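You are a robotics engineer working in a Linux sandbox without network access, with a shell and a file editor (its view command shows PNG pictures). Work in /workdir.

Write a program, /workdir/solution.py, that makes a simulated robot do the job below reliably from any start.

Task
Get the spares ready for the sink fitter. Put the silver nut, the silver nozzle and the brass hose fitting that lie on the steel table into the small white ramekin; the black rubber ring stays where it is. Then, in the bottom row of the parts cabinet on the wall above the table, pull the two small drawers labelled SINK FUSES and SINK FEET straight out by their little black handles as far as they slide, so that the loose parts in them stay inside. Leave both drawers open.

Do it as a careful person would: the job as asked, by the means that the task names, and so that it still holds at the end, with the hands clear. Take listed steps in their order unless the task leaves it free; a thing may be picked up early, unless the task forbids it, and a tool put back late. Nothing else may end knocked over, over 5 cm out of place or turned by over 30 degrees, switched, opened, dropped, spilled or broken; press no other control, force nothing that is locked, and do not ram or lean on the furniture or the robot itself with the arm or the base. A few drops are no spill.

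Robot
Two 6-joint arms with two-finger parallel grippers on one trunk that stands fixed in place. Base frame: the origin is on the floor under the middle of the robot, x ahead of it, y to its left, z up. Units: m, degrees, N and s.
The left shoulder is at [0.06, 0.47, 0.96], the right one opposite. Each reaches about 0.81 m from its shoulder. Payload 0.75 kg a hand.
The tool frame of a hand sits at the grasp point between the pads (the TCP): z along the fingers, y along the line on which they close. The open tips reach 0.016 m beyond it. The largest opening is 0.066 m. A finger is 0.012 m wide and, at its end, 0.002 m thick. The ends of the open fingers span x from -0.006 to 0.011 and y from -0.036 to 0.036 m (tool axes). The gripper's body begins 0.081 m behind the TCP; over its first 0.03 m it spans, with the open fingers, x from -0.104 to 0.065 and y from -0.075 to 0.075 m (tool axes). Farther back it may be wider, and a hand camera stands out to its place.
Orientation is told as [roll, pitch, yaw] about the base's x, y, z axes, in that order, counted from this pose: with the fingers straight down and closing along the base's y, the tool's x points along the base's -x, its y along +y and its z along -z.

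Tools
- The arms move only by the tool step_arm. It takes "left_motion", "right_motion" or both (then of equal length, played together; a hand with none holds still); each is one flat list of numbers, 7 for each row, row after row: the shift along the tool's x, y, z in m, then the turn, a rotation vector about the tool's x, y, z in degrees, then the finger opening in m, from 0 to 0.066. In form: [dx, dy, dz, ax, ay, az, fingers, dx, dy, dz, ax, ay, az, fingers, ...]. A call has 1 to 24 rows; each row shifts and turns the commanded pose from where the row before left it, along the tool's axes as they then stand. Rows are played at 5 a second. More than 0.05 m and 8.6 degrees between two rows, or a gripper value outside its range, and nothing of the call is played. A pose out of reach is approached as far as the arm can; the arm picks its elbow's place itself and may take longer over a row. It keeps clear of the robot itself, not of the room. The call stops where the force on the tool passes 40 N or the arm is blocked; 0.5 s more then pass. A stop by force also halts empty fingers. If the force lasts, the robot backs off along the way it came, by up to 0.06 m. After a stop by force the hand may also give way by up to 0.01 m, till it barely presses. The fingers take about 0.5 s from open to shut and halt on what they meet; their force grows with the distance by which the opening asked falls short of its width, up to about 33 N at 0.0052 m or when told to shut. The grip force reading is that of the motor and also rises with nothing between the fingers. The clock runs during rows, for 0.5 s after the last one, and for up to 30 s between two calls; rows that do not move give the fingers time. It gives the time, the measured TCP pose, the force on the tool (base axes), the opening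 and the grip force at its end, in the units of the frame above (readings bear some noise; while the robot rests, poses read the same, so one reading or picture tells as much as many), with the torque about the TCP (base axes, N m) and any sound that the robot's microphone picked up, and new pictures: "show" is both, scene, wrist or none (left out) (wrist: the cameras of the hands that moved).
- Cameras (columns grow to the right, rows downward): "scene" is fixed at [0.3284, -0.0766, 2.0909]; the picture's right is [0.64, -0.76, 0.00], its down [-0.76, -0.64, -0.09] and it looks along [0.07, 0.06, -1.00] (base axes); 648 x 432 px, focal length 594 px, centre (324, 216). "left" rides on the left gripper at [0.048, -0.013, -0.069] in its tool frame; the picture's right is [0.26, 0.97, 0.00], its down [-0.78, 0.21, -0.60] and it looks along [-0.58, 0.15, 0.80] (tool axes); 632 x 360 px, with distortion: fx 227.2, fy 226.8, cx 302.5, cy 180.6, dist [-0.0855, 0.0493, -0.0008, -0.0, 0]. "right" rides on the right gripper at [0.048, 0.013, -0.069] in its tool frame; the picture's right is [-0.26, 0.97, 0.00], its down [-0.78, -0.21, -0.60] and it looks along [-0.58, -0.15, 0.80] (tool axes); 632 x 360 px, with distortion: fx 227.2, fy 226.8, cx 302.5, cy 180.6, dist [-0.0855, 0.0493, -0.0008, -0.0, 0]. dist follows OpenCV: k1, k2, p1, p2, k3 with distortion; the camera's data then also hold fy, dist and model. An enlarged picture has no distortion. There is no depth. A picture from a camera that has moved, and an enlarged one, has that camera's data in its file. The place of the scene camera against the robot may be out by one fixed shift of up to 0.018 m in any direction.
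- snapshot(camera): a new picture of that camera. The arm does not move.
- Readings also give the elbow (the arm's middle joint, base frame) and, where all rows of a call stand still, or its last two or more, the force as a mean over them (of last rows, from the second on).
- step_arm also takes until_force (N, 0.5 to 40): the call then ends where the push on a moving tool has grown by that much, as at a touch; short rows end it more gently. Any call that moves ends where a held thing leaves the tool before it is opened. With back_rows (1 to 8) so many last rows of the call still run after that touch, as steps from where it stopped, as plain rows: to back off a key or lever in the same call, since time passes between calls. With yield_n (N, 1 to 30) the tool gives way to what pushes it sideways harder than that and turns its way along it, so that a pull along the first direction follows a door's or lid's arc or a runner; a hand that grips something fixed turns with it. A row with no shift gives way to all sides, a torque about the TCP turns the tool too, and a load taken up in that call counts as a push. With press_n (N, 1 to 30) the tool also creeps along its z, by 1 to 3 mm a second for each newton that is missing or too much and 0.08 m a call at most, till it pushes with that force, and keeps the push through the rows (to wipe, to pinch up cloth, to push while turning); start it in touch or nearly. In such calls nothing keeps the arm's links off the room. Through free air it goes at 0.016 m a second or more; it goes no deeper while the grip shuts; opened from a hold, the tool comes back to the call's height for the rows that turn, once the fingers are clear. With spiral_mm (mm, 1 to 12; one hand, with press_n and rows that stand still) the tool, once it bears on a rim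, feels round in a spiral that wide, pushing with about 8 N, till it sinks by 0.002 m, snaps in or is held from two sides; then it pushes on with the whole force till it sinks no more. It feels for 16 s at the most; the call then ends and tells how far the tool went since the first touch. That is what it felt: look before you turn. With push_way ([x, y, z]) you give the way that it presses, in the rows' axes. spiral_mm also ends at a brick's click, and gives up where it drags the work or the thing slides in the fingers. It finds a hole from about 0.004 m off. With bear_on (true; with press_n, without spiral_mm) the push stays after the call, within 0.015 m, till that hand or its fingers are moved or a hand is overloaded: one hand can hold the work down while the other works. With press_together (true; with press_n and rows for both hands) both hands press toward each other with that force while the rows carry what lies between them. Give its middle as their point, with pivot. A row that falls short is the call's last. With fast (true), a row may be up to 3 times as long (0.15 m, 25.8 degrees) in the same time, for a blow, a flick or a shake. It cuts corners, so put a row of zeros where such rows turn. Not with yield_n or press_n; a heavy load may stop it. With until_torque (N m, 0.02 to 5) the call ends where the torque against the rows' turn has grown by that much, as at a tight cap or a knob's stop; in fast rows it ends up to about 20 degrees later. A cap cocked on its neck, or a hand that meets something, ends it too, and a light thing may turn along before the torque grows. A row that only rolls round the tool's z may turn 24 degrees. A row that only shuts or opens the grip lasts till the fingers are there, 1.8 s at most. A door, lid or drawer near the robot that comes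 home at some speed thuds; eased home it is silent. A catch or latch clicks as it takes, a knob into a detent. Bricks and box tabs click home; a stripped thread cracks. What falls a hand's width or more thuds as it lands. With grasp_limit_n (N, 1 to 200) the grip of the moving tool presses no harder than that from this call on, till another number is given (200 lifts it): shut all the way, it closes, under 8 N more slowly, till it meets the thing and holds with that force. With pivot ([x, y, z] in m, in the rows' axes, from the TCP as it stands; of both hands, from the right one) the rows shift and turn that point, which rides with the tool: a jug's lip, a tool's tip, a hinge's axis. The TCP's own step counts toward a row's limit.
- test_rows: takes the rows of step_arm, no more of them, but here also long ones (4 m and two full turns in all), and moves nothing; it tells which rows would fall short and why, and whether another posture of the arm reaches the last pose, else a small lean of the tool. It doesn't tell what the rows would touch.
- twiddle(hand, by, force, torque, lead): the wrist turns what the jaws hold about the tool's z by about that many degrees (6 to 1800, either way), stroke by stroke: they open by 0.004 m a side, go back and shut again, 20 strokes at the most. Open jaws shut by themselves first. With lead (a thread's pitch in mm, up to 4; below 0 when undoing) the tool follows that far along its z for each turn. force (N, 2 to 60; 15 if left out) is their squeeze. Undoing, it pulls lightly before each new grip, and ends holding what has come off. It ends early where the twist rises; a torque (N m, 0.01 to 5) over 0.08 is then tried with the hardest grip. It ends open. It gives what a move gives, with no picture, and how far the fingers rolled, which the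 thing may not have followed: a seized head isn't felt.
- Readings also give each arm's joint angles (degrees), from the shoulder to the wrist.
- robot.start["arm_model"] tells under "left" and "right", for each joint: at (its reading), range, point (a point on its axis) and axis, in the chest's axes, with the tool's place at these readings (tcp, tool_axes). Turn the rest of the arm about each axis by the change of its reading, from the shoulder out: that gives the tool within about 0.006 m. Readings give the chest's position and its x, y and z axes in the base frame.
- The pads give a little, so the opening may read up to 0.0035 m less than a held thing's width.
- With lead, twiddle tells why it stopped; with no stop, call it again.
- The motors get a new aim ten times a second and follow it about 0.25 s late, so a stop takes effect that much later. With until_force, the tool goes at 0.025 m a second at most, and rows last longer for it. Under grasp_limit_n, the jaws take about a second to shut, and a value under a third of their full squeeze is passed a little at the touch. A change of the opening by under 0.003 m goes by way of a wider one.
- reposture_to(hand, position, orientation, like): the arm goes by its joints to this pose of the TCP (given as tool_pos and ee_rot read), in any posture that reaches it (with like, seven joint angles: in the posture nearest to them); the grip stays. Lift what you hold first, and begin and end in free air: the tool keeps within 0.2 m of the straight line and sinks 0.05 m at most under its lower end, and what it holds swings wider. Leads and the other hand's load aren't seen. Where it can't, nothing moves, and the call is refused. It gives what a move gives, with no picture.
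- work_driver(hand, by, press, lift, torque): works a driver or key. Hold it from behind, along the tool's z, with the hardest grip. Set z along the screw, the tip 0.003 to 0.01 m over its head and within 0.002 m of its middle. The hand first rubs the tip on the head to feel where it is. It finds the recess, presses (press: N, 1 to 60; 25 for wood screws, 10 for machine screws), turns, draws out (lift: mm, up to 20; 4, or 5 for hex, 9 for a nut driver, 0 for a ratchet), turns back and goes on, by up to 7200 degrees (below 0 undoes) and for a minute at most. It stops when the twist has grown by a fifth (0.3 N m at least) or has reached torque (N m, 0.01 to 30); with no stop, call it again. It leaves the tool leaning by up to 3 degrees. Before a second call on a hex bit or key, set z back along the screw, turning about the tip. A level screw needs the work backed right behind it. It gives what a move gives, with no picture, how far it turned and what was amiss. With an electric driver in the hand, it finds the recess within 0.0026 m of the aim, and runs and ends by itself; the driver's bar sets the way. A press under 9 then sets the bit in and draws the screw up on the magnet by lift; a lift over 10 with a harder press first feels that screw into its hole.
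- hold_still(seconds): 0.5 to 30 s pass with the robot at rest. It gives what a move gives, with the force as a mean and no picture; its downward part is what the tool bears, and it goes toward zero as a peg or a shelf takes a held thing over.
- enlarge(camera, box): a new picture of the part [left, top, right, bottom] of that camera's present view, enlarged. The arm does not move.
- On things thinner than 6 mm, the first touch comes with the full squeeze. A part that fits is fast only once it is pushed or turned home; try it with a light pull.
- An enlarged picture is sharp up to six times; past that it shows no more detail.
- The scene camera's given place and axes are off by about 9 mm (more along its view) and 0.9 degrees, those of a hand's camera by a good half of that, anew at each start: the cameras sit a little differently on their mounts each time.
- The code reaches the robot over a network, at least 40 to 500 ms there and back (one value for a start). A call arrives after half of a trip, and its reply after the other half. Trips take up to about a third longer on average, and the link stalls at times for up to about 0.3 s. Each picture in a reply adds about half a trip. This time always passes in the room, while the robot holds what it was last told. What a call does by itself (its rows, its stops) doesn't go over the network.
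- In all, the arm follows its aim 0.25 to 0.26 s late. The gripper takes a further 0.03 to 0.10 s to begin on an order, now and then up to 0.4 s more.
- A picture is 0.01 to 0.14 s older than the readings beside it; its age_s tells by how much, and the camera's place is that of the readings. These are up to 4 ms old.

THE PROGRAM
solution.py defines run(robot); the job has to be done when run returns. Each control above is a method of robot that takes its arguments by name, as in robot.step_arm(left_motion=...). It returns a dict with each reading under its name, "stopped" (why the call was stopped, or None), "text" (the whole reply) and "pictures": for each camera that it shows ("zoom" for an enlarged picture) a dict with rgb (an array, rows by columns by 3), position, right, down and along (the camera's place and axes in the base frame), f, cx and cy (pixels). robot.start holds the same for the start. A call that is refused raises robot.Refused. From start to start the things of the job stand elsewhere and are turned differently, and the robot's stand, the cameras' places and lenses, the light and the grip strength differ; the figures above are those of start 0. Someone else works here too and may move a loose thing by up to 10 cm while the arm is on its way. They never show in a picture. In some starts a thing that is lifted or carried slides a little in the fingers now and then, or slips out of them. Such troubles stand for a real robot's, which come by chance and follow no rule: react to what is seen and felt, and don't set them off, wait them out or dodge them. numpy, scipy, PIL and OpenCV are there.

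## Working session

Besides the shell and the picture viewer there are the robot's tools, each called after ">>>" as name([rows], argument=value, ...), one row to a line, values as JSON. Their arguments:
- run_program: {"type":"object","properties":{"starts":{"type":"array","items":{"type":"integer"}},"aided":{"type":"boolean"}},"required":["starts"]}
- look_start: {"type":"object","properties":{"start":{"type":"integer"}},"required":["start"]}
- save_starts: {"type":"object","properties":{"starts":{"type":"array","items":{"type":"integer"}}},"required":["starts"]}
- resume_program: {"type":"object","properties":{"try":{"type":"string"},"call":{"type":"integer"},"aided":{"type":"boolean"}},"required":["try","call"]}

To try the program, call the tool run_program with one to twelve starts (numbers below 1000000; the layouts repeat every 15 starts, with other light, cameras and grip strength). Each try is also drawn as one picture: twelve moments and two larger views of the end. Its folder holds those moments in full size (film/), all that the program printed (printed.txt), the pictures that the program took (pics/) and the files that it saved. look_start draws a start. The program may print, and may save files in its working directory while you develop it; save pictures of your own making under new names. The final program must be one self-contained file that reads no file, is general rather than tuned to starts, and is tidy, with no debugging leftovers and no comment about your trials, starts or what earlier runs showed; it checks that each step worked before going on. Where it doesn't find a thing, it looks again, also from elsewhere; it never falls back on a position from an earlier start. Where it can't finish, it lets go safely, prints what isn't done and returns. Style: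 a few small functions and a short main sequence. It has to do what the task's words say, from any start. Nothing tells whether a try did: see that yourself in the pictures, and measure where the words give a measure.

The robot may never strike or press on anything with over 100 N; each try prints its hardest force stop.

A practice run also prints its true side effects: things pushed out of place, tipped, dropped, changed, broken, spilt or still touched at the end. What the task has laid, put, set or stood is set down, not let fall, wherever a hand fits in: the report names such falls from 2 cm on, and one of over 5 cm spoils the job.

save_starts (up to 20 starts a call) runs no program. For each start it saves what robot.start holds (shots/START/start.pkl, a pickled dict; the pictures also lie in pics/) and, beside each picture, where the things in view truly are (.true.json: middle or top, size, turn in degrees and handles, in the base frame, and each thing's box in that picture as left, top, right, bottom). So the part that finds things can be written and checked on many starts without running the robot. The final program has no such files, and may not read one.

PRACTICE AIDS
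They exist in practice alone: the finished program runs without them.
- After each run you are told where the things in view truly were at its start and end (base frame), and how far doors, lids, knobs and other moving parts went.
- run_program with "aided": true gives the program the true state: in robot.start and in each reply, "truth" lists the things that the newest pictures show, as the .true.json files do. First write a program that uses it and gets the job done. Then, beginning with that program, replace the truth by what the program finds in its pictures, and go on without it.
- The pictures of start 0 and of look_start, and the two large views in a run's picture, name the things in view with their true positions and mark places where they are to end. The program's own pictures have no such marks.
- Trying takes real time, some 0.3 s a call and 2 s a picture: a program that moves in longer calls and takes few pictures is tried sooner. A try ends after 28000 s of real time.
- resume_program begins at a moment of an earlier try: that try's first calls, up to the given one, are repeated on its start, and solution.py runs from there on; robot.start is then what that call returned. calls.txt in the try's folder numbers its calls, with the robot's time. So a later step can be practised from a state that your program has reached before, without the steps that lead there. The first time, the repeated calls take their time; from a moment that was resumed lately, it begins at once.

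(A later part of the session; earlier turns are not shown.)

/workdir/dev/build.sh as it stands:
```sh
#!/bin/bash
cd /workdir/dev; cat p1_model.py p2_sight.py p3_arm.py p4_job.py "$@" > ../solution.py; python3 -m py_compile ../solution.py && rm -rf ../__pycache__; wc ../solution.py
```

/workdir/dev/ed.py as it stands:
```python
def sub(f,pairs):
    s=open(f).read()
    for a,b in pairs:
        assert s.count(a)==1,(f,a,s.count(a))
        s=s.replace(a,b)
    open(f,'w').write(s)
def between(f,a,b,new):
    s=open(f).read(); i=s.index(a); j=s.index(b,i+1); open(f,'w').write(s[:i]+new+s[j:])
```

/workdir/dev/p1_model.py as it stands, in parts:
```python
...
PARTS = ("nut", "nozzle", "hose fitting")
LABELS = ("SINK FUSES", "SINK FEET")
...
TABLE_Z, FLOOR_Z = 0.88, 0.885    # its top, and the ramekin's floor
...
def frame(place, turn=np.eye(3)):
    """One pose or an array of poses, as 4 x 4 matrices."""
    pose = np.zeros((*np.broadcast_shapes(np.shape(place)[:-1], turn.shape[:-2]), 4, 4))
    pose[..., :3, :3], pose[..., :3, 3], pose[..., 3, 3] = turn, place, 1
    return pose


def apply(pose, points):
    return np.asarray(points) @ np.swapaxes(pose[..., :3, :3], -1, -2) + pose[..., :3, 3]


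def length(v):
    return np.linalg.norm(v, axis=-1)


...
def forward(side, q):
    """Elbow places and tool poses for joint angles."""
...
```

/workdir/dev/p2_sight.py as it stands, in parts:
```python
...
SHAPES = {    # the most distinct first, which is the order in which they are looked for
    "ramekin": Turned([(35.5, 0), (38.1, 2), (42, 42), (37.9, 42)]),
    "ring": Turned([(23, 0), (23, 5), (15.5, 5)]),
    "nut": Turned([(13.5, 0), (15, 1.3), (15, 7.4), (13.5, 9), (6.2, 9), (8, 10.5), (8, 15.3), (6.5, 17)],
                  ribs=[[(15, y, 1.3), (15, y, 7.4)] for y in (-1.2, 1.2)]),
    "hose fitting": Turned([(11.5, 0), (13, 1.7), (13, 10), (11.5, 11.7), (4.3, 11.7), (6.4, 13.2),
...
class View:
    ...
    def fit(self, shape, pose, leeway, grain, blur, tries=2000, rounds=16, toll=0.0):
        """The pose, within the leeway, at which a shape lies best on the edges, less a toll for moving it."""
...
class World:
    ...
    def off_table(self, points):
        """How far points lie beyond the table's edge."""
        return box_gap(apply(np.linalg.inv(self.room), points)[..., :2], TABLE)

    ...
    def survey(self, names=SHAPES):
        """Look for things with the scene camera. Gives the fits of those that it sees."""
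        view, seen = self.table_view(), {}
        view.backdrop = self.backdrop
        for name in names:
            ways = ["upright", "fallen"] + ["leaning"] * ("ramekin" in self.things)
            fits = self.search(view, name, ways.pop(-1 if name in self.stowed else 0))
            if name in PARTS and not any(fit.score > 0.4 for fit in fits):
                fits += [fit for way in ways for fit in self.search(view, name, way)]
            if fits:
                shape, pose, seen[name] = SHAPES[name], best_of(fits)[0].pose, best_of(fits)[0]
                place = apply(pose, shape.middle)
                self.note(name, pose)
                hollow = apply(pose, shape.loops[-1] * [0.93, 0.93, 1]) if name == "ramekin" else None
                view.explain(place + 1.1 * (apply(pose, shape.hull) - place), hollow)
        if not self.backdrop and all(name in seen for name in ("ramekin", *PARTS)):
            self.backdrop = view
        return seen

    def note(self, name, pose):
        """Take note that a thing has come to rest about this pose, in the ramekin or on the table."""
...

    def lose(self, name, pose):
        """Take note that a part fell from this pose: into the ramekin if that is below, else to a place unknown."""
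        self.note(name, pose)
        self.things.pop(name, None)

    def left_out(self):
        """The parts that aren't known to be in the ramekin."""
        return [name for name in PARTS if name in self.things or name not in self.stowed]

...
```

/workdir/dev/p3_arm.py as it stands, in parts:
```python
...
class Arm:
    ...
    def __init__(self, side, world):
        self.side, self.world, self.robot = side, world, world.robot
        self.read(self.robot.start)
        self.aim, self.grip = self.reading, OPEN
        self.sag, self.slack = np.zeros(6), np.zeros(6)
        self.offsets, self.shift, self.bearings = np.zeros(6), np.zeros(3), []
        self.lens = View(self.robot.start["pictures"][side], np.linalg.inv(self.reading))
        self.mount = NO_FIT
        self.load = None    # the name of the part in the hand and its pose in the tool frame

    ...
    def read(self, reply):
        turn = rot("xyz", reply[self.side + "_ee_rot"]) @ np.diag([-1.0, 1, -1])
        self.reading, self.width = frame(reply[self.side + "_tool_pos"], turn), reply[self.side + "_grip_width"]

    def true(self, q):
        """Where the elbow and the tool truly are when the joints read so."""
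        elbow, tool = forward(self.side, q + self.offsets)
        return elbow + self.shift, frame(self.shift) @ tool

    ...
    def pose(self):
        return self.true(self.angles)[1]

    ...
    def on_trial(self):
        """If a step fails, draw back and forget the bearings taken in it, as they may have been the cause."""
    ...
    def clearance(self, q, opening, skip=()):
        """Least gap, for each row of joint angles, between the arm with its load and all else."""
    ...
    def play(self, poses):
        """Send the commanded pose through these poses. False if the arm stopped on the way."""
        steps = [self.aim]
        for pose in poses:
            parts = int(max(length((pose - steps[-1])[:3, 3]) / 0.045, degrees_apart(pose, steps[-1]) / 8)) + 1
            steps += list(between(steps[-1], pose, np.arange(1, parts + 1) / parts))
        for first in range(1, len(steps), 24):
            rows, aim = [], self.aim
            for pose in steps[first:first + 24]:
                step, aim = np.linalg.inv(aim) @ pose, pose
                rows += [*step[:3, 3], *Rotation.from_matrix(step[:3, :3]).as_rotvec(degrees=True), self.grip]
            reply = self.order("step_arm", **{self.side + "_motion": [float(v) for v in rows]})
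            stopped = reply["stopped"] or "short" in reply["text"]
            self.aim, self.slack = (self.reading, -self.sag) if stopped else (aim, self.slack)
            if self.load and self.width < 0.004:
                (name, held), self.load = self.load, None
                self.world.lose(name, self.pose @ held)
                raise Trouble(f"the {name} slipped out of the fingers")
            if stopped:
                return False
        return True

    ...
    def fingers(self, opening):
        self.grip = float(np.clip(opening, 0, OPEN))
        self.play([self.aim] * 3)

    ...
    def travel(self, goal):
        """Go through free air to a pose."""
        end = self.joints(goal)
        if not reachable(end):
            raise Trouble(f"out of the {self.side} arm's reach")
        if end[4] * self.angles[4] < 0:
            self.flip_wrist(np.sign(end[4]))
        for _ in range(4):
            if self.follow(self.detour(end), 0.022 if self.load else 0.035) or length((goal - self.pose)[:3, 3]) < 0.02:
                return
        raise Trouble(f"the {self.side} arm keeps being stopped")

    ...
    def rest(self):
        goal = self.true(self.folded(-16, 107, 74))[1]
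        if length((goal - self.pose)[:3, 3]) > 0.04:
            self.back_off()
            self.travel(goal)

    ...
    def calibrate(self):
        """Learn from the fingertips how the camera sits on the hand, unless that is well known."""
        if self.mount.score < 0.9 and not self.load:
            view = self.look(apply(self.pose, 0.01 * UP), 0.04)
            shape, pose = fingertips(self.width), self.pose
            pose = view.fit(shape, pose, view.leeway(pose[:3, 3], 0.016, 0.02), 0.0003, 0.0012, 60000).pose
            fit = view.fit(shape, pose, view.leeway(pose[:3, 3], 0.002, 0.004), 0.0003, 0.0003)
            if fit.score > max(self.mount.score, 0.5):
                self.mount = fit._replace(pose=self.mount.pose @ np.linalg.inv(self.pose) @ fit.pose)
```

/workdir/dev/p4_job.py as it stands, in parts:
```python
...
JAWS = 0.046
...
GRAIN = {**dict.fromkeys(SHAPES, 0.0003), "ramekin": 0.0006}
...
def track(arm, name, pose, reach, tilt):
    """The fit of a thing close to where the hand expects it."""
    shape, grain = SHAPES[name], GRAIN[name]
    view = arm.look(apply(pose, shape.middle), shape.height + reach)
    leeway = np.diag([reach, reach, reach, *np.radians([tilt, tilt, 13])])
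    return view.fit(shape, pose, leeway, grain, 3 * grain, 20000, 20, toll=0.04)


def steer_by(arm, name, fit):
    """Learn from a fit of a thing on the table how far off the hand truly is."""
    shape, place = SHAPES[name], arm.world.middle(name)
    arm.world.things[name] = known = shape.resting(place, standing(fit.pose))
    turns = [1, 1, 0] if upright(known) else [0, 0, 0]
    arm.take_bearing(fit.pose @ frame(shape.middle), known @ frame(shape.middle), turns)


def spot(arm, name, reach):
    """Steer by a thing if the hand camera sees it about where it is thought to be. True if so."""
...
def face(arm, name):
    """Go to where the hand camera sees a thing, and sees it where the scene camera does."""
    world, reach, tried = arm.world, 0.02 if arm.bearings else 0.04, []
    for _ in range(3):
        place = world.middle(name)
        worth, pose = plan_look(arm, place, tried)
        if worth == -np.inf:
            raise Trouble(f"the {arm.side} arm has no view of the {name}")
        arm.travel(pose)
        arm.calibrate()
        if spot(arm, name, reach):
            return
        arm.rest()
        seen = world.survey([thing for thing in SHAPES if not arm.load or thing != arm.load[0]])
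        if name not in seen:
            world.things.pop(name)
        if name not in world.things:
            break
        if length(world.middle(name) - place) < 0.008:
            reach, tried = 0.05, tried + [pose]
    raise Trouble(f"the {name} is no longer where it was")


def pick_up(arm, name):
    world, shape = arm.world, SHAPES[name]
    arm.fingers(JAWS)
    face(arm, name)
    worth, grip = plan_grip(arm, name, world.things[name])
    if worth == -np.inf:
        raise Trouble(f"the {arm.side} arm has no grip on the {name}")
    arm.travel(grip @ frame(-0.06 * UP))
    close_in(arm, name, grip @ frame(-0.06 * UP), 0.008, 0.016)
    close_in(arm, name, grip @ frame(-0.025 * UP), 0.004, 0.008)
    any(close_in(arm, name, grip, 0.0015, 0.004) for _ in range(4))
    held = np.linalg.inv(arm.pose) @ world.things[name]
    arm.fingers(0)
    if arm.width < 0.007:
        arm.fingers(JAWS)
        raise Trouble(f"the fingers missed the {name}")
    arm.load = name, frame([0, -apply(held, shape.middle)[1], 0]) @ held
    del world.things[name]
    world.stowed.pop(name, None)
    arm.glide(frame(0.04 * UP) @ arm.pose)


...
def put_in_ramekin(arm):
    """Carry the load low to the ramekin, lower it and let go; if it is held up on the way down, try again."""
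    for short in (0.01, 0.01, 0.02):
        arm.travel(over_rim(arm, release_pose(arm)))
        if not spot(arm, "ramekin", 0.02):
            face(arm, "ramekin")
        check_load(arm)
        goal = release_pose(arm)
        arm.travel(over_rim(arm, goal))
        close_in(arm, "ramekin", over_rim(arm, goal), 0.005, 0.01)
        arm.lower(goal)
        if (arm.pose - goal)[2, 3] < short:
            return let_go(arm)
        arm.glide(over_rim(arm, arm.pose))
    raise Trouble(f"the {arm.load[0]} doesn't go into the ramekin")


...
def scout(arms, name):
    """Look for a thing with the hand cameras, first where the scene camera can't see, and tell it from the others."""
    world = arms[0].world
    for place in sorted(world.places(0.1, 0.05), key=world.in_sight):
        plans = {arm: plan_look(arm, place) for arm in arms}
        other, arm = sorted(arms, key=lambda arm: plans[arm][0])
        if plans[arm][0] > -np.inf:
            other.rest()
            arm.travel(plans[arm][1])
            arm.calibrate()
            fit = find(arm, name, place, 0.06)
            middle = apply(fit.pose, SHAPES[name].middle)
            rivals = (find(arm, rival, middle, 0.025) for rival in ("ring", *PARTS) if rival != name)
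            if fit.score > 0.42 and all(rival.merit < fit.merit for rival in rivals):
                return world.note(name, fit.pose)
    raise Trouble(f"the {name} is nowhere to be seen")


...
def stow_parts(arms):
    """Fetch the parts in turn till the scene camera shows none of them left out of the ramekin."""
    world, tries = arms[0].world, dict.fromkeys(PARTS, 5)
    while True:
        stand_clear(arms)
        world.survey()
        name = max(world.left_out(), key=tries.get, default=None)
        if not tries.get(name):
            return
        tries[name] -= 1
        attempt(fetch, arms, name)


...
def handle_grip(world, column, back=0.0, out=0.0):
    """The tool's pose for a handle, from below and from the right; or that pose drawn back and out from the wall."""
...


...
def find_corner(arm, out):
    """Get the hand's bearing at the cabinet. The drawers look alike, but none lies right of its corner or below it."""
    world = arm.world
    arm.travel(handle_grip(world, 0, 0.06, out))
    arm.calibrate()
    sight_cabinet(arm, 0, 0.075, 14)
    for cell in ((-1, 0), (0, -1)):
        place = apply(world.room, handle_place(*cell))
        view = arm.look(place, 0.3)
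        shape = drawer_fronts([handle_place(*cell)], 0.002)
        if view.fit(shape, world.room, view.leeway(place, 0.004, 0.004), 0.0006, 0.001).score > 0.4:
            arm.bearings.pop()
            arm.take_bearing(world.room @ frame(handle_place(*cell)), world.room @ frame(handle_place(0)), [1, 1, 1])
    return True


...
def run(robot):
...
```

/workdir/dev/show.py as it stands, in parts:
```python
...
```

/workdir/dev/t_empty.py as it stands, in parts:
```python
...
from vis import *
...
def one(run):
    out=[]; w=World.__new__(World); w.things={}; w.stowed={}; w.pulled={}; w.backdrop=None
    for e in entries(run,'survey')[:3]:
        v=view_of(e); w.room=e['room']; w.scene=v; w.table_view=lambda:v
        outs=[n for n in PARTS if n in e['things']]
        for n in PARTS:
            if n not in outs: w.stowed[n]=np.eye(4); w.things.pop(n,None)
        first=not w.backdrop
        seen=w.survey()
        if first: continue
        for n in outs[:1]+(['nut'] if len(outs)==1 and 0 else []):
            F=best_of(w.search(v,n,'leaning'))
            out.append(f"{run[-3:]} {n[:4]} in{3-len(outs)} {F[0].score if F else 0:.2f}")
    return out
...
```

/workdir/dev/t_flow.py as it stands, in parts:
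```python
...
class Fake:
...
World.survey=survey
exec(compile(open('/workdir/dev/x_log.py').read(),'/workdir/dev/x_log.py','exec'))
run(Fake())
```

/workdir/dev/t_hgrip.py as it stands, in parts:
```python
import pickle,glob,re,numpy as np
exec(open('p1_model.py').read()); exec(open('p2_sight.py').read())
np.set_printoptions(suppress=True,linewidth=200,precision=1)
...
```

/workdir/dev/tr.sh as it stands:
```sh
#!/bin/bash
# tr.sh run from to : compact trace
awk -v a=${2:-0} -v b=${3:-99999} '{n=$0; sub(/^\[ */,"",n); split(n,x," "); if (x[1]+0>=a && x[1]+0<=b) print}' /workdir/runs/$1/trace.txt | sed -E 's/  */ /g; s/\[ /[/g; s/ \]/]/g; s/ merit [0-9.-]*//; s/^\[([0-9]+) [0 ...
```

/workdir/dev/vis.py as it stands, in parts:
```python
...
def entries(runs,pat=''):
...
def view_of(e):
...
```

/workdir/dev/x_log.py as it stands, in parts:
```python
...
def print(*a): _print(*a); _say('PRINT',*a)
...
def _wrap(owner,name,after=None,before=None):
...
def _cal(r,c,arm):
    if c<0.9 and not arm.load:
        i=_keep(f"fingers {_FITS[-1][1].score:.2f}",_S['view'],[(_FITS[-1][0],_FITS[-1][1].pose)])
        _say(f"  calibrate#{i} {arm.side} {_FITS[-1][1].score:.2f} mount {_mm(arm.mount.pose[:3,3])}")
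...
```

```bash
cd /workdir/dev; sed -i "s/entries(run,'survey')\[:3\]/list(entries(run,'survey'))[:3]/" t_empty.py; export OMP_NUM_THREADS=1 OPENBLAS_NUM_THREADS=1; timeout 570 python3 t_empty.py '02[89]_*' 2>&1 | tail -20
```

```text
600 nozz in1 0.00 | 600 hose in2 0.00
601 nozz in1 0.00 | 601 hose in2 0.00
602 nozz in1 0.00 | 602 hose in2 0.00
603 nozz in1 0.00 | 603 hose in2 0.00
604 nozz in1 0.00 | 604 hose in2 0.00
605 nozz in1 0.00 | 605 hose in2 0.00
606 nozz in1 0.00 | 606 hose in2 0.00
607 nozz in1 0.00 | 607 hose in2 0.00
608 nozz in1 0.00 | 608 hose in2 0.00
609 nozz in1 0.00 | 609 hose in2 0.00
610 nozz in1 0.00 | 610 hose in2 0.00
611 nozz in1 0.00 | 611 hose in2 0.00
612 nozz in1 0.00 | 612 hose in2 0.00
613 nut in0 0.00 | 613 nut in1 0.00
614 nozz in1 0.00 | 614 nozz in1 0.00
624 nozz in1 0.00 | 624 hose in2 0.00
```

```bash
cd /workdir/dev; mkdir -p old/v17; cp p?_*.py old/v17/; python3 - <<'E'
from ed import *
sub('p2_sight.py',[
('''        for name in names:
            ways = [''','''        for name in sorted(names, key=self.missing):
            ways = ['''),
('''    def lose(self, name, pose):
        """Take note that a part fell from this pose: into the ramekin if that is below, else to a place unknown."""
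        self.note(name, pose)
        self.things.pop(name, None)
''','''    def missing(self, name):
        """Whether it is unknown where a part is."""
        return name in PARTS and name not in self.things and name not in self.stowed
'''),
('''        """Look for things with the scene camera. Gives the fits of those that it sees."""''','''        """Look for things with the scene camera, for the missing ones last. Gives the fits of those that it sees."""'''),
('''        return [name for name in PARTS if name in self.things or name not in self.stowed]''','''        return [name for name in PARTS if name in self.things or self.missing(name)]'''),
])
sub('p3_arm.py',[
('''                (name, held), self.load = self.load, None
                self.world.lose(name, self.pose @ held)
''','''                (name, _), self.load = self.load, None
'''),
('''        self.slack = np.zeros(6)
        self.play([forward(self.side, self.angles + self.sag)[1]])
''','''        self.slack, self.sag[0] = np.zeros(6), 0    # no weight turns the first joint
        self.play([forward(self.side, self.angles + self.sag)[1]])
'''),
('''        """Go through free air to a pose."""''','''        """Go through free air to a pose, and use the new background to check the camera."""'''),
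('''length((goal - self.pose)[:3, 3]) < 0.02:
                return
''','''length((goal - self.pose)[:3, 3]) < 0.02:
                return self.calibrate()
'''),
('''        if self.mount.score < 0.9 and not self.load:''','''        if self.mount.score < 0.9 and self.width > 0.04:'''),
])
sub('p4_job.py',[
('''        arm.travel(pose)
        arm.calibrate()
''','''        arm.travel(pose)
'''),
('''            arm.travel(plans[arm][1])
            arm.calibrate()
''','''            arm.travel(plans[arm][1])
'''),
('''    arm.travel(handle_grip(world, 0, 0.06, out))
    arm.calibrate()
''','''    arm.travel(handle_grip(world, 0, 0.06, out))
'''),
('''        if not spot(arm, "ramekin", 0.02):
            face(arm, "ramekin")
''','''        fit = track(arm, "ramekin", arm.world.things["ramekin"], 0.012, 3)
        if fit.score > 0.4:
            steer_by(arm, "ramekin", fit)
        else:
            face(arm, "ramekin")
'''),
('''    world, shape = arm.world, SHAPES[name]
    arm.fingers(JAWS)
    face(arm, name)
''','''    world, shape = arm.world, SHAPES[name]
    face(arm, name)
'''),
('''    other.rest()
    with arm.on_trial():
        pick_up(arm, name)
''','''    other.rest()
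    arm.fingers(JAWS)
    with arm.on_trial():
        if releases[arm] > relay:
            face(arm, "ramekin")    # with an empty hand, so that the part can go there straight and low
        pick_up(arm, name)
'''),
('''        tries[name] -= 1
''','''        tries[name] -= 2 if world.missing(name) else 1
'''),
('''        if not tries.get(name):
''','''        if not name or tries[name] <= 0:
'''),
])
sub('x_log.py',[("if c<0.9 and not arm.load:","if c<0.9 and arm.width>0.04:")])
E
cat >> t_flow.py <<'E'
E
python3 - <<'E'
s=open('/workdir/dev/t_flow.py').read()
s=s.replace("run(Fake())","""if os.environ.get('CARRY'):
    def _carry(r,c,arm,path,pace):
        if c and len(path)>20:
            P=apply(arm.true(path)[1]@c[1],SHAPES[c[0]].middle); low=P[:,2]-SHAPES[c[0]].height/2-TABLE_Z; off=arm.world.off_table(P); way=length(np.diff(P,axis=0)).sum()
            if way>0.03: _print(f"  {c[0][:4]} way {way*1000:.0f}/{length(P[0]-P[-1])*1000:.0f} top {low.max()*1000:.0f} edge {-off.max()*1000:.0f} (ends {-off[0]*1000:.0f} {-off[-1]*1000:.0f}) gap {arm.clearance(path,arm.grip)[5:-5].min()*1000:.0f}",end=';')
    _wrap(Arm,'follow',_carry,lambda arm,*a:arm.load)
    open_drawers=lambda arm:LABELS
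run(Fake())""")
open('/workdir/dev/t_flow.py','w').write(s)
E
export OMP_NUM_THREADS=1 OPENBLAS_NUM_THREADS=1; seq 0 14 | xargs -P2 -I{} sh -c 'echo {} $(CARRY=1 python3 t_flow.py {} 2>&1 | tail -4)'
```

```text
0 nut way 307/282 top 93 edge 63 (ends 63 144) gap 26; nozz way 153/103 top 85 edge 21 (ends 21 121) gap 24; hose way 210/191 top 80 edge 135 (ends 146 135) gap 23;All done.
1 nut way 188/171 top 85 edge 42 (ends 42 89) gap 26; nozz way 287/271 top 85 edge 54 (ends 54 67) gap 28; hose way 202/187 top 78 edge 69 (ends 141 69) gap 20;All done.
3 nut way 156/135 top 85 edge 22 (ends 22 59) gap 26; nozz way 169/142 top 90 edge 35 (ends 78 35) gap 25; hose way 268/243 top 87 edge 40 (ends 109 47) gap 26;All done.
2 nut way 320/303 top 77 edge 59 (ends 59 63) gap 22; nozz way 276/252 top 74 edge 50 (ends 50 81) gap 23; hose way 167/165 top 61 edge 63 (ends 98 63) gap 14;All done.
4 nut way 198/183 top 80 edge 54 (ends 54 72) gap 23; nozz way 144/123 top 84 edge 50 (ends 108 50) gap 28; hose way 162/147 top 79 edge 58 (ends 161 58) gap 24;All done.
5 nut way 355/325 top 113 edge 30 (ends 30 167) gap 28; nozz way 141/124 top 80 edge 173 (ends 177 173) gap 26; hose way 228/203 top 78 edge 117 (ends 117 181) gap 23;All done.
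6 nut way 297/257 top 120 edge 38 (ends 38 103) gap 34; nozz way 133/107 top 82 edge 18 (ends 18 89) gap 24; hose way 174/159 top 78 edge 36 (ends 36 79) gap 23;All done.
8 nut way 157/115 top 78 edge 120 (ends 120 162) gap 22; nozz way 146/136 top 73 edge 64 (ends 64 166) gap 22; hose way 160/128 top 92 edge 109 (ends 109 180) gap 26;All done.
7 nut way 186/160 top 91 edge 75 (ends 75 139) gap 24; nozz way 289/273 top 89 edge 97 (ends 102 115) gap 25; hose way 111/110 top 78 edge 123 (ends 123 138) gap 11; hose way 147/132 top 77 edge 119 (ends 138 119) gap 21;All done.
10 nut way 177/158 top 81 edge 50 (ends 50 77) gap 25; nozz way 140/125 top 77 edge 53 (ends 136 53) gap 26; hose way 192/177 top 75 edge 67 (ends 128 67) gap 21;All done.
9 nut way 203/192 top 79 edge 51 (ends 51 67) gap 23; nozz way 166/140 top 87 edge 44 (ends 89 44) gap 28; hose way 106/106 top 78 edge 50 (ends 149 50) gap 50; hose way 145/125 top 77 edge 48 (ends 50 48) gap 21;All done.
11 nut way 265/258 top 79 edge 59 (ends 59 160) gap 25; nozz way 143/121 top 83 edge 99 (ends 99 158) gap 23; hose way 185/166 top 73 edge 31 (ends 31 175) gap 23;All done.
12 nut way 294/276 top 92 edge 31 (ends 31 62) gap 27; nozz way 162/140 top 79 edge 76 (ends 107 76) gap 22; hose way 257/230 top 73 edge 54 (ends 81 54) gap 21;All done.
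13 nut way 330/319 top 86 edge 26 (ends 26 155) gap 28; nozz way 185/148 top 86 edge 72 (ends 72 159) gap 25; hose way 176/120 top 95 edge 131 (ends 131 143) gap 25;All done.
14 nut way 243/232 top 83 edge 50 (ends 50 140) gap 26; nozz way 184/150 top 88 edge 119 (ends 119 154) gap 28; hose way 288/232 top 120 edge 38 (ends 38 128) gap 32;All done.
```

```bash
cd /workdir/dev; cat > t_moved.py <<'E'
import sys; sys.path.insert(0,'/workdir/dev')
from vis import *
rng=np.random.default_rng(1); sh=SHAPES['ramekin']; g=GRAIN['ramekin']; R={}
for e in list(entries('02[789]_*','track ramekin'))[::2]:
    v=view_of(e)
    for d in (0.006,0.011,0.02,0.03,0.05,0.075):
        a=rng.uniform(0,6.3); guess=frame([d*np.cos(a),d*np.sin(a),0])@e['fit']
        f=v.fit(sh,guess,np.diag([.012,.012,.012,*np.radians([3,3,13])]),g,3*g,20000,20,toll=.04)
        R.setdefault(d,[]).append((f.score,length(apply(f.pose,sh.middle)-apply(e['fit'],sh.middle))))
for d,r in R.items():
    r=np.array(r); ok=r[:,0]>0.4
    print(d,'n',len(r),'accepted',ok.sum(),'errors',np.sort(1000*r[ok,1]).round()[-6:],'top scores of bad',np.sort(r[r[:,1]>0.006,0])[-5:].round(2))
E
export OMP_NUM_THREADS=1 OPENBLAS_NUM_THREADS=1; timeout 570 python3 t_moved.py; cat x_fault.py | head -60; cat faults.json | head -20
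```

```text
0.006 n 35 accepted 34 errors [1. 1. 1. 1. 1. 2.] top scores of bad []
0.011 n 35 accepted 33 errors [1. 1. 1. 1. 1. 2.] top scores of bad []
0.02 n 35 accepted 17 errors [10. 11. 12. 12. 13. 16.] top scores of bad [0.45 0.45 0.47 0.48 0.53]
0.03 n 35 accepted 2 errors [17. 43.] top scores of bad [0.35 0.37 0.39 0.41 0.49]
0.05 n 35 accepted 1 errors [39.] top scores of bad [0.29 0.33 0.33 0.33 0.41]
0.075 n 35 accepted 1 errors [66.] top scores of bad [0.22 0.22 0.25 0.26 0.43]

# ================================================================ injected faults, to exercise the recovery code
import json as _json
_RAM=_json.load(open('/workdir/dev/ramekins.json')); _PLAN=[]
def _take(kind,name=None):
    for f in _PLAN:
        if f[0]==kind and f[1]==name: _PLAN.remove(f); _say('## FAULT',f); return f
def _drop(arm):
    arm.order('step_arm',**{arm.side+'_motion':[0,0,0,0,0,0,arm.width+0.014]*3}); _S['held']=None
    _say('   dropped from',_mm(arm.pose[:3,3]))
_oplay=Arm.play; _stage={'now':None}
def _play(arm,poses):
    if arm.load and _stage['now']=='carry' and len(poses)>6:
        f=_take('carry',arm.load[0])
        if f:
            k=max(1,int(len(poses)*f[2])); _oplay(arm,poses[:k]); _drop(arm); return _oplay(arm,poses[k-1:k+1])
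    return _oplay(arm,poses)
Arm.play=_play
def _shift(w,name,d): w.things[name]=frame([d[0],d[1],0])@w.things[name]
def _after_pick(r,c,arm,name):
    _stage['now']='carry'
    if _take('lift',name): _drop(arm); arm.play([arm.aim]*2)
    f=_take('slide',name)
    if f: arm.load=name,frame(np.array(f[2]),rot('y',f[3]))@arm.load[1]
    f=_take('ramekin',name)
    if f: _shift(arm.world,'ramekin',f[2])
def _before_pick(arm,name):
    _stage['now']=None
    f=_take('moved',name)
    if f: _shift(arm.world,name,f[2])
_wrap(_G,'pick_up',_after_pick,_before_pick)
def _after_face(r,c,arm,name,reach):
    _stage['now']=None
    if not r: return
    f=_take('late',name if name!='ramekin' else 'ramekin '+arm.load[0])
    if f: _shift(arm.world,name,f[2])
_wrap(_G,'spot',_after_face)
def _before_lower(arm,goal):
    if arm.load and _take('rim',arm.load[0]): _drop(arm)
_wrap(Arm,'lower',None,_before_lower)
_run2=run
def run(robot):
    c=[t['centre'][:2] for t in robot.start['truth'] if t['name']=='ramekin'][0]
    layout=min(_RAM,key=lambda k:length(np.subtract(_RAM[k],c)))
    _PLAN.extend(_json.load(open('/workdir/dev/faults.json')).get(layout,[]))
    if _take('nodrawers'): _G['open_drawers']=lambda arm:[]
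    _run2(robot)
{"1": [["nodrawers", null], ["carry", "nut", 0.5], ["carry", "nozzle", 0.5], ["carry", "hose fitting", 0.5]], "3": [["nodrawers", null], ["carry", "nut", 0.3], ["carry", "nozzle", 0.8], ["carry", "hose fitting", 0.7]], "4": [["nodrawers", null], ["rim", "nut"], ["rim", "nozzle"], ["rim", "hose fitting"]], "10": [["nodrawers", null], ["ramekin", "nut", [0.04, -0.03]], ["ramekin", "nozzle", [-0.02, 0.01]], ["ramekin", "hose fitting", [0.05, -0.06]]], "12": [["nodrawers", null], ["ramekin", "nut", [0.0, 0.03]], ["ramekin", "nozzle", [0.06, 0.07]], ["ramekin", "hose fitting", [-0.012, 0.012]]], "14": [["nodrawers", null], ["carry", "nut", 0.7], ["carry", "nozzle", 0.7], ["carry", "hose fitting", 0.8]], "6": [["nodrawers", null], ["carry", "nut", 0.7], ["carry", "nozzle", 0.4], ["carry", "hose fitting", 0.6]], "8": [["nodrawers", null], ["carry", "nut", 0.5], ["carry", "nozzle", 0.6], ["carry", "hose fitting", 0.5]]}
```

```bash
cd /workdir/dev; python3 - <<'E'
from ed import *
sub('p4_job.py',[('''        if fit.score > 0.4:
            steer_by(arm, "ramekin", fit)''','''        if fit.score > 0.48:
            steer_by(arm, "ramekin", fit)''')])
sub('x_fault.py',[("    if not r: return\n","    if not r or (name=='ramekin' and not arm.load): return\n")])
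E
./build.sh x_log.py x_fault.py
```

```text
 1502  8923 77450 ../solution.py
```

>>> run_program(starts=[10,12,4,14], aided=true)

```text
start 10: the program ran to its end; ended at 307 s after 178 calls; force stops 0; side effects: none; picture: runs/030_start10/film.png
truly, at the start (base frame, m): wash arm nut middle [0.437, 0.016, 0.888], turned 58.0 degrees; ramekin middle [0.554, 0.112, 0.901], turned -137.0 degrees; rinse nozzle middle [0.54, -0.003, 0.892], turned -13.0 degrees; hose tail middle [0.472, -0.059, 0.899], turned -166.0 degrees; sink fuses drawer middle [0.618, -0.148, 1.223], slid to -0.0 (shut 0.0, open 0.13); sink feet drawer middle [0.544, -0.222, 1.223], slid to -0.0 (shut 0.0, open 0.13); measuring jug middle [0.408, 0.691, 0.945], turned 45.0 degrees; sponge middle [0.53, 0.629, 0.896]; can crusher ram middle [0.349, -0.448, 1.201], slid to 0.0 (shut 0.0, open 0.112)
truly, at the end (base frame, m): wash arm nut middle [0.568, 0.104, 0.894], turned 69.0 degrees; ramekin middle [0.554, 0.11, 0.901], turned -137.0 degrees; rinse nozzle middle [0.543, 0.124, 0.898], turned -16.0 degrees; hose tail middle [0.54, 0.098, 0.905], turned -149.0 degrees; sink fuses drawer middle [0.618, -0.148, 1.223], slid to -0.0 (shut 0.0, open 0.13); sink feet drawer middle [0.544, -0.222, 1.223], slid to -0.0 (shut 0.0, open 0.13); can crusher ram middle [0.349, -0.448, 1.201], slid to 0.0 (shut 0.0, open 0.112)
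truly, parts that move: sink fuses drawer slides from 0 (shut) to 130 (open) mm: -0 at the start, -0 to -0 on the way, -0 at the end; sink feet drawer slides from 0 (shut) to 130 (open) mm: -0 at the start, -0 to -0 on the way, -0 at the end; can crusher ram slides from 0 (shut) to 112 (open) mm: 0 at the start, 0 to 0 on the way, 0 at the end; sink tails drawer slides from 0 (shut) to 130 (open) mm: 0 at the start, 0 to 0 on the way, 0 at the end; sink seals drawer slides from 0 (shut) to 130 (open) mm: 0 at the start, 0 to 0 on the way, 0 at the end; glass fuses drawer slides from 0 (shut) to 130 (open) mm: -0 at the start, -0 to -0 on the way, -0 at the end; glass tails drawer slides from 0 (shut) to 130 (open) mm: 0 at the start, 0 to 0 on the way, 0 at the end; sink nuts drawer slides from 0 (shut) to 130 (open) mm: -0 at the start, -0 to -0 on the way, -0 at the end
Not done: SINK FUSES is not fully open; SINK FEET is not fully open.

start 12: the program ran to its end; ended at 257 s after 165 calls; force stops 0; side effects: none; picture: runs/030_start12/film.png
truly, at the start (base frame, m): wash arm nut middle [0.461, -0.218, 0.888], turned 13.0 degrees; ramekin middle [0.485, 0.047, 0.901], turned -18.0 degrees; rinse nozzle middle [0.45, -0.1, 0.892], turned -170.0 degrees; hose tail middle [0.629, -0.122, 0.899], turned -136.0 degrees; sink fuses drawer middle [0.618, -0.148, 1.223], slid to -0.0 (shut 0.0, open 0.13); sink feet drawer middle [0.544, -0.222, 1.223], slid to -0.0 (shut 0.0, open 0.13); measuring jug middle [0.408, 0.691, 0.945], turned 45.0 degrees; sponge middle [0.53, 0.629, 0.896]; can crusher ram middle [0.349, -0.448, 1.201], slid to 0.0 (shut 0.0, open 0.112)
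truly, at the end (base frame, m): wash arm nut middle [0.498, 0.056, 0.894], turned 36.0 degrees; ramekin middle [0.486, 0.044, 0.901], turned -21.0 degrees; rinse nozzle middle [0.493, 0.026, 0.898], turned 178.0 degrees; hose tail middle [0.468, 0.038, 0.905], turned -117.0 degrees; sink fuses drawer middle [0.618, -0.148, 1.223], slid to -0.0 (shut 0.0, open 0.13); sink feet drawer middle [0.544, -0.222, 1.223], slid to -0.0 (shut 0.0, open 0.13); can crusher ram middle [0.349, -0.448, 1.201], slid to 0.0 (shut 0.0, open 0.112)
truly, parts that move: sink fuses drawer slides from 0 (shut) to 130 (open) mm: -0 at the start, -0 to -0 on the way, -0 at the end; sink feet drawer slides from 0 (shut) to 130 (open) mm: -0 at the start, -0 to -0 on the way, -0 at the end; can crusher ram slides from 0 (shut) to 112 (open) mm: 0 at the start, 0 to 0 on the way, 0 at the end; sink tails drawer slides from 0 (shut) to 130 (open) mm: 0 at the start, 0 to 0 on the way, 0 at the end; glass fuses drawer slides from 0 (shut) to 130 (open) mm: -0 at the start, -0 to -0 on the way, -0 at the end; sink seals drawer slides from 0 (shut) to 130 (open) mm: 0 at the start, 0 to 0 on the way, 0 at the end; glass feet drawer slides from 0 (shut) to 130 (open) mm: 0 at the start, 0 to 0 on the way, 0 at the end; glass tails drawer slides from 0 (shut) to 130 (open) mm: 0 at the start, 0 to 0 on the way, 0 at the end
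Not done: SINK FUSES is not fully open; SINK FEET is not fully open.

start 4: the program ran to its end; ended at 238 s after 135 calls; force stops 0; side effects: none; picture: runs/030_start4/film.png
truly, at the start (base frame, m): wash arm nut middle [0.433, -0.065, 0.888], turned -118.0 degrees; ramekin middle [0.562, 0.056, 0.901], turned 39.0 degrees; rinse nozzle middle [0.527, -0.047, 0.892], turned -101.0 degrees; hose tail middle [0.658, -0.051, 0.899], turned -172.0 degrees; sink fuses drawer middle [0.653, -0.183, 1.223], slid to -0.0 (shut 0.0, open 0.13); sink feet drawer middle [0.579, -0.257, 1.223], slid to -0.0 (shut 0.0, open 0.13); can crusher ram middle [0.384, -0.483, 1.201], slid to 0.0 (shut 0.0, open 0.112); glass feet drawer middle [0.579, -0.257, 1.308], slid to 0.0 (shut 0.0, open 0.13); measuring jug middle [0.443, 0.655, 0.945], turned 45.0 degrees; glass fuses drawer middle [0.653, -0.183, 1.308], slid to -0.0 (shut 0.0, open 0.13); pot feet drawer middle [0.579, -0.257, 1.393], slid to -0.0 (shut 0.0, open 0.13); sponge middle [0.566, 0.594, 0.896]; sink tails drawer middle [0.728, -0.109, 1.223], slid to 0.0 (shut 0.0, open 0.13); pot fuses drawer middle [0.653, -0.183, 1.393], slid to -0.0 (shut 0.0, open 0.13); glass tails drawer middle [0.728, -0.109, 1.308], slid to 0.0 (shut 0.0, open 0.13)
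truly, at the end (base frame, m): wash arm nut middle [0.578, 0.049, 0.894], turned -104.0 degrees; ramekin middle [0.562, 0.056, 0.901], turned 39.0 degrees; rinse nozzle middle [0.554, 0.075, 0.898], turned -115.0 degrees; hose tail middle [0.549, 0.046, 0.905], turned -162.0 degrees; sink fuses drawer middle [0.653, -0.183, 1.223], slid to -0.0 (shut 0.0, open 0.13); sink feet drawer middle [0.579, -0.257, 1.223], slid to -0.0 (shut 0.0, open 0.13); can crusher ram middle [0.384, -0.483, 1.201], slid to 0.0 (shut 0.0, open 0.112)
truly, parts that move: sink fuses drawer slides from 0 (shut) to 130 (open) mm: -0 at the start, -0 to -0 on the way, -0 at the end; sink feet drawer slides from 0 (shut) to 130 (open) mm: -0 at the start, -0 to -0 on the way, -0 at the end; can crusher ram slides from 0 (shut) to 112 (open) mm: 0 at the start, 0 to 0 on the way, 0 at the end; glass feet drawer slides from 0 (shut) to 130 (open) mm: 0 at the start, 0 to 0 on the way, 0 at the end; glass fuses drawer slides from 0 (shut) to 130 (open) mm: -0 at the start, -0 to -0 on the way, -0 at the end; pot feet drawer slides from 0 (shut) to 130 (open) mm: -0 at the start, -0 to -0 on the way, -0 at the end; sink tails drawer slides from 0 (shut) to 130 (open) mm: 0 at the start, 0 to 0 on the way, 0 at the end; pot fuses drawer slides from 0 (shut) to 130 (open) mm: -0 at the start, -0 to -0 on the way, -0 at the end
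the nut slipped out of the fingers
the nozzle slipped out of the fingers
the hose fitting slipped out of the fingers
Not done: SINK FUSES is not fully open; SINK FEET is not fully open.

start 14: the program ran to its end; ended at 309 s after 153 calls; force stops 0; side effects: none; picture: runs/030_start14/film.png
truly, at the start (base frame, m): wash arm nut middle [0.421, -0.151, 0.888], turned -136.0 degrees; ramekin middle [0.564, 0.015, 0.901], turned 48.0 degrees; rinse nozzle middle [0.494, -0.127, 0.892], turned 121.0 degrees; hose tail middle [0.348, -0.095, 0.899], turned 177.0 degrees; sink fuses drawer middle [0.618, -0.148, 1.223], slid to -0.0 (shut 0.0, open 0.13); sink feet drawer middle [0.544, -0.222, 1.223], slid to -0.0 (shut 0.0, open 0.13); measuring jug middle [0.408, 0.691, 0.945], turned 45.0 degrees; sponge middle [0.53, 0.629, 0.896]; can crusher ram middle [0.349, -0.448, 1.201], slid to 0.0 (shut 0.0, open 0.112)
truly, at the end (base frame, m): wash arm nut middle [0.55, 0.006, 0.897], turned 150.0 degrees; ramekin middle [0.564, 0.014, 0.901], turned 49.0 degrees; rinse nozzle middle [0.567, -0.007, 0.896], turned 124.0 degrees; hose tail middle [0.568, 0.027, 0.897], turned 42.0 degrees; sink fuses drawer middle [0.618, -0.148, 1.223], slid to -0.0 (shut 0.0, open 0.13); sink feet drawer middle [0.544, -0.222, 1.223], slid to -0.0 (shut 0.0, open 0.13); can crusher ram middle [0.349, -0.448, 1.201], slid to 0.0 (shut 0.0, open 0.112)
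truly, parts that move: sink fuses drawer slides from 0 (shut) to 130 (open) mm: -0 at the start, -0 to -0 on the way, -0 at the end; sink feet drawer slides from 0 (shut) to 130 (open) mm: -0 at the start, -0 to -0 on the way, -0 at the end; can crusher ram slides from 0 (shut) to 112 (open) mm: 0 at the start, 0 to 0 on the way, 0 at the end; sink tails drawer slides from 0 (shut) to 130 (open) mm: 0 at the start, 0 to 0 on the way, 0 at the end; sink seals drawer slides from 0 (shut) to 130 (open) mm: 0 at the start, 0 to 0 on the way, 0 at the end; glass fuses drawer slides from 0 (shut) to 130 (open) mm: -0 at the start, -0 to -0 on the way, -0 at the end; glass tails drawer slides from 0 (shut) to 130 (open) mm: 0 at the start, 0 to 0 on the way, 0 at the end; glass feet drawer slides from 0 (shut) to 130 (open) mm: 0 at the start, 0 to 0 on the way, 0 at the end
the nut slipped out of the fingers
the nozzle slipped out of the fingers
the hose fitting slipped out of the fingers
Not done: SINK FUSES is not fully open; SINK FEET is not fully open.
```

```bash
cd /workdir/dev; ./build.sh x_log.py; for s in 10 12 4 14; do echo "## $s"; ./tr.sh 030_start$s | grep -E "calibrate|FAULT|survey|ramekin r|LETGO|PRINT|STOP|== sc" | cut -c1-128 | sed -E 's/ e\[[^]]*\]//g; s/score //; s/ramekin/ram/g; s/survey/S/; s/cpu //' | head -32; done; export OMP_NUM_THREADS=1; python3 show.py '030_*' 'fingers' 6 0.4
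```

```text
 1455  8791 75403 ../solution.py
## 10
0 ## FAULT ['nodrawers', None]
3 calibrate#0 right 0.81 mount [1 -4.4 1.5]
5 calibrate#1 left 0.98 mount [7 -3.1 0.7]
12 S#2 6s rame 0.61; ring 0.70; nut 0.57; hose 0.43; nozz 0.56
15 find#3 ram r40 0.71 shift [-11.1 3.5 -1.8] tilt 1.5
33 ## FAULT ['ram', 'nut', [0.04, -0.03]]
35 track#9 ram r12 0.14 shift [-1.6 7.2 -3.3] tilt 0.6
37 find#10 ram r20 0.15 shift [12.7 22.7 -19.6] tilt 6.5
38 find#11 ram r60 0.64 NONE shift [-40.3 31.8 0.5] tilt 0.8
47 S#12 5s rame 0.61; ring 0.70; hose 0.43; nozz 0.56
50 find#13 ram r20 0.75 shift [0.9 3.7 0.8] tilt 0.7
54 track#15 ram r10 0.49 shift [2.3 -2.2 -0.4] tilt 0.4
57 LETGO nut believed [16.7 -7.6] gap 0 tilt 4 true [15 -8] gap 1 tilt 4
67 S#16 8s rame 0.61; ring 0.70; nut 0.39 IN t23; hose 0.43; nozz 0.56
70 find#17 ram r20 0.70 shift [-1.8 1.5 -0.6] tilt 0.8
98 ## FAULT ['ram', 'nozzle', [-0.02, 0.01]]
100 track#25 ram r12 0.22 shift [12.3 -5.3 10] tilt 1.1
102 find#26 ram r20 0.73 shift [18.9 -8.5 1.3] tilt 0.6
106 track#28 ram r10 0.50 shift [1.1 -1.4 -1.3] tilt 0.3
109 LETGO nozzle believed [-10.9 13] gap 1 tilt 20 true [-11 13] gap 0 tilt 19
119 S#29 9s rame 0.61; ring 0.70; nut 0.41 IN t20; hose 0.43; nozz 0.46 IN
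122 find#30 ram r20 0.71 shift [-21.5 9.8 0.6] tilt 0.7
144 ## FAULT ['ram', 'hose fitting', [0.05, -0.06]]
146 track#36 ram r12 0.14 shift [10 -2.6 10.4] tilt 0.0
148 find#37 ram r20 0.16 shift [-14.6 -20.3 8.7] tilt 7.9
149 find#38 ram r60 0.33 NONE shift [-28.8 60.9 -21.4] tilt 13.2
158 S#39 8s rame 0.61; ring 0.70; nut 0.41 IN t20; nozz 0.46 IN
161 find#40 ram r20 0.77 shift [-2 2.5 0.8] tilt 0.5
165 track#42 ram r10 0.57 shift [0.7 -0.6 -0.3] tilt 0.9
168 LETGO hose fitting believed [-12.3 -15.4] gap 4 tilt 15 true [-12 -16] gap 2 tilt 15
178 S#43 80s rame 0.60; ring 0.70; nut 0.33 IN t21; nozz 0.44 IN | MISSING ['hose fitting']
178 PRINT Not done: SINK FUSES is not fully open; SINK FEET is not fully open.
## 12
0 ## FAULT ['nodrawers', None]
3 calibrate#0 right 0.81 mount [5.7 4.5 7]
5 calibrate#1 left 0.97 mount [1.7 -4.5 -8.4]
15 S#2 7s rame 0.56; ring 0.45; nut 0.62; hose 0.54; nozz 0.53
18 calibrate#3 right 0.97 mount [5.5 4.5 7.2]
19 find#4 ram r40 0.52 shift [17.5 -14.8 -6] tilt 3.7
32 ## FAULT ['ram', 'nut', [0.0, 0.03]]
32 == put_in_ram right []
34 track#9 ram r12 0.35 shift [10.8 -12.8 -8.4] tilt 1.7
36 find#10 ram r20 0.61 shift [1.1 -22.6 -6] tilt 3.1
40 track#12 ram r10 0.42 shift [0.2 -8.3 7.3] tilt 0.4
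43 LETGO nut believed [11.9 10.7] gap 11 tilt 8 true [13 11] gap 9 tilt 10
56 S#13 10s rame 0.57; ring 0.44; nut 0.50 IN t22; hose 0.53; nozz 0.53
59 find#14 ram r40 0.70 shift [22.4 7.5 -4.7] tilt 3.3
72 ## FAULT ['ram', 'nozzle', [0.06, 0.07]]
74 track#19 ram r12 0.11 shift [-0.6 -3.6 4] tilt 1.6
76 find#20 ram r20 0.18 shift [-14.5 7.3 -6.7] tilt 8.9
77 find#21 ram r60 0.33 NONE shift [-61.4 -61.3 -25.8] tilt 10.7
89 S#22 5s rame 0.57; ring 0.44; nut 0.50 IN t21; hose 0.54
91 find#23 ram r20 0.80 shift [2.3 0.6 0.2] tilt 0.7
95 track#25 ram r10 0.57 shift [1.4 -1.2 0.4] tilt 0.7
98 LETGO nozzle believed [7.6 -20.1] gap 2 tilt 11 true [9 -19] gap 0 tilt 10
111 S#26 9s rame 0.57; ring 0.44; nut 0.50 IN t20; hose 0.53; nozz 0.51 IN
114 find#27 ram r20 0.38 shift [-1 26.9 0.2] tilt 5.2
115 find#28 ram r60 0.51 shift [0.2 31.6 -1] tilt 1.4
126 S#29 10s rame 0.57; ring 0.46; nut 0.50 IN t20; hose 0.54; nozz 0.51 IN
128 find#30 ram r50 0.54 shift [1.1 31.2 0.1] tilt 0.2
143 ## FAULT ['ram', 'hose fitting', [-0.012, 0.012]]
143 == put_in_ram right []
145 track#35 ram r12 0.49 shift [10.2 -10.6 1.1] tilt 0.5
149 track#37 ram r10 0.68 shift [-0.4 -0.8 0.7] tilt 0.4
152 LETGO hose fitting believed [-18 -4.6] gap 2 tilt 7 true [-18 -5] gap 2 tilt 6
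## 4
0 ## FAULT ['nodrawers', None]
3 calibrate#0 right 0.74 mount [1.5 -5.3 3]
5 calibrate#1 left 0.97 mount [0.3 -5.7 -0.5]
14 S#2 7s rame 0.63; ring 0.68; nut 0.62; hose 0.65; nozz 0.52
17 find#3 ram r40 0.66 shift [3.5 8.9 -4.5] tilt 3.1
35 track#8 ram r12 0.53 shift [1.2 0.6 -0.6] tilt 0.2
39 track#10 ram r10 0.52 shift [-0.1 0.1 0.2] tilt 0.5
39 ## FAULT ['rim', 'nut']
41 PRINT the nut slipped out of the fingers
51 S#11 7s rame 0.62; ring 0.67; hose 0.65; nozz 0.52; nut 0.49 IN
54 calibrate#12 right 0.95 mount [1.1 -5.1 3.1]
55 find#13 ram r40 0.43 shift [0.4 7.3 -9.5] tilt 3.1
56 find#14 ram r60 0.52 shift [-0.8 3.9 -6.7] tilt 4.2
66 S#15 8s rame 0.62; ring 0.68; nut 0.48 IN; hose 0.65; nozz 0.52
68 find#16 ram r50 0.62 shift [4.8 7.1 -0.3] tilt 3.9
81 == put_in_ram right []
83 track#21 ram r12 0.59 shift [1.6 0.4 0.5] tilt 1.0
87 track#23 ram r10 0.63 shift [-0.5 -0.1 -0.3] tilt 0.3
87 ## FAULT ['rim', 'nozzle']
89 PRINT the nozzle slipped out of the fingers
99 S#24 7s rame 0.63; ring 0.69; nut 0.49 IN t17; hose 0.66; nozz 0.68 IN
102 find#25 ram r20 0.51 shift [0.4 -0.1 0.8] tilt 0.2
117 == put_in_ram right []
119 track#30 ram r12 0.57 shift [-3.6 0.1 -0.8] tilt 0.1
123 track#32 ram r10 0.60 shift [-0.3 0.4 -0.1] tilt 0.5
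123 ## FAULT ['rim', 'hose fitting']
125 PRINT the hose fitting slipped out of the fingers
135 S#33 11s rame 0.62; ring 0.68; nut 0.48 IN; nozz 0.64 IN; hose 0.45 IN
135 PRINT Not done: SINK FUSES is not fully open; SINK FEET is not fully open.
## 14
0 ## FAULT ['nodrawers', None]
3 calibrate#0 right 0.77 mount [1.2 2.9 2.1]
5 calibrate#1 left 0.97 mount [-11.1 -3.9 6.1]
14 S#2 6s rame 0.61; nut 0.49; hose 0.49; nozz 0.62 | MISSING ['ring']
17 calibrate#3 right 0.98 mount [1.2 3 2.1]
18 find#4 ram r40 0.61 shift [1.8 -7.9 -8.3] tilt 3.4
31 == put_in_ram right []
31 ## FAULT ['carry', 'nut', 0.7]
34 PRINT the nut slipped out of the fingers
44 S#9 33s rame 0.61; hose 0.49; nozz 0.62; nut 0.56 t177 | MISSING ['ring']
47 find#10 ram r20 0.58 shift [-1.3 -1.5 0.2] tilt 0.6
65 == put_in_ram right []
65 ## FAULT ['carry', 'nozzle', 0.7]
68 PRINT the nozzle slipped out of the fingers
78 S#16 65s rame 0.62; nut 0.56 t177; hose 0.49; nozz 0.48 IN t102 | MISSING ['ring']
81 find#17 ram r40 0.48 shift [3 -4.8 9.5] tilt 4.9
82 find#18 ram r60 0.35 shift [13.6 -12.9 -12.8] tilt 9.5
96 ## FAULT ['carry', 'hose fitting', 0.8]
99 PRINT the hose fitting slipped out of the fingers
109 S#23 80s rame 0.62; nut 0.56 t177; nozz 0.44 IN t104; hose 0.48 IN t104 | MISSIN
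112 find#24 ram r20 0.56 shift [-2.1 3.3 -0.8] tilt 0.2
131 == put_in_ram right []
133 track#30 ram r12 0.64 shift [5.3 -4 0.1] tilt 0.4
137 track#32 ram r10 0.73 shift [0.2 -0.3 0.1] tilt 0.5
141 LETGO nut believed [-11.8 -12.3] gap 28 tilt 171 true [-10 -13] gap 26 tilt 170
153 S#33 52s rame 0.63; nut 0.44 IN t128; hose 0.40 IN t105; nozz 0.34 IN t105 | MISS
153 PRINT Not done: SINK FUSES is not fully open; SINK FEET is not fully open.
11 (286, 1518, 3)
```

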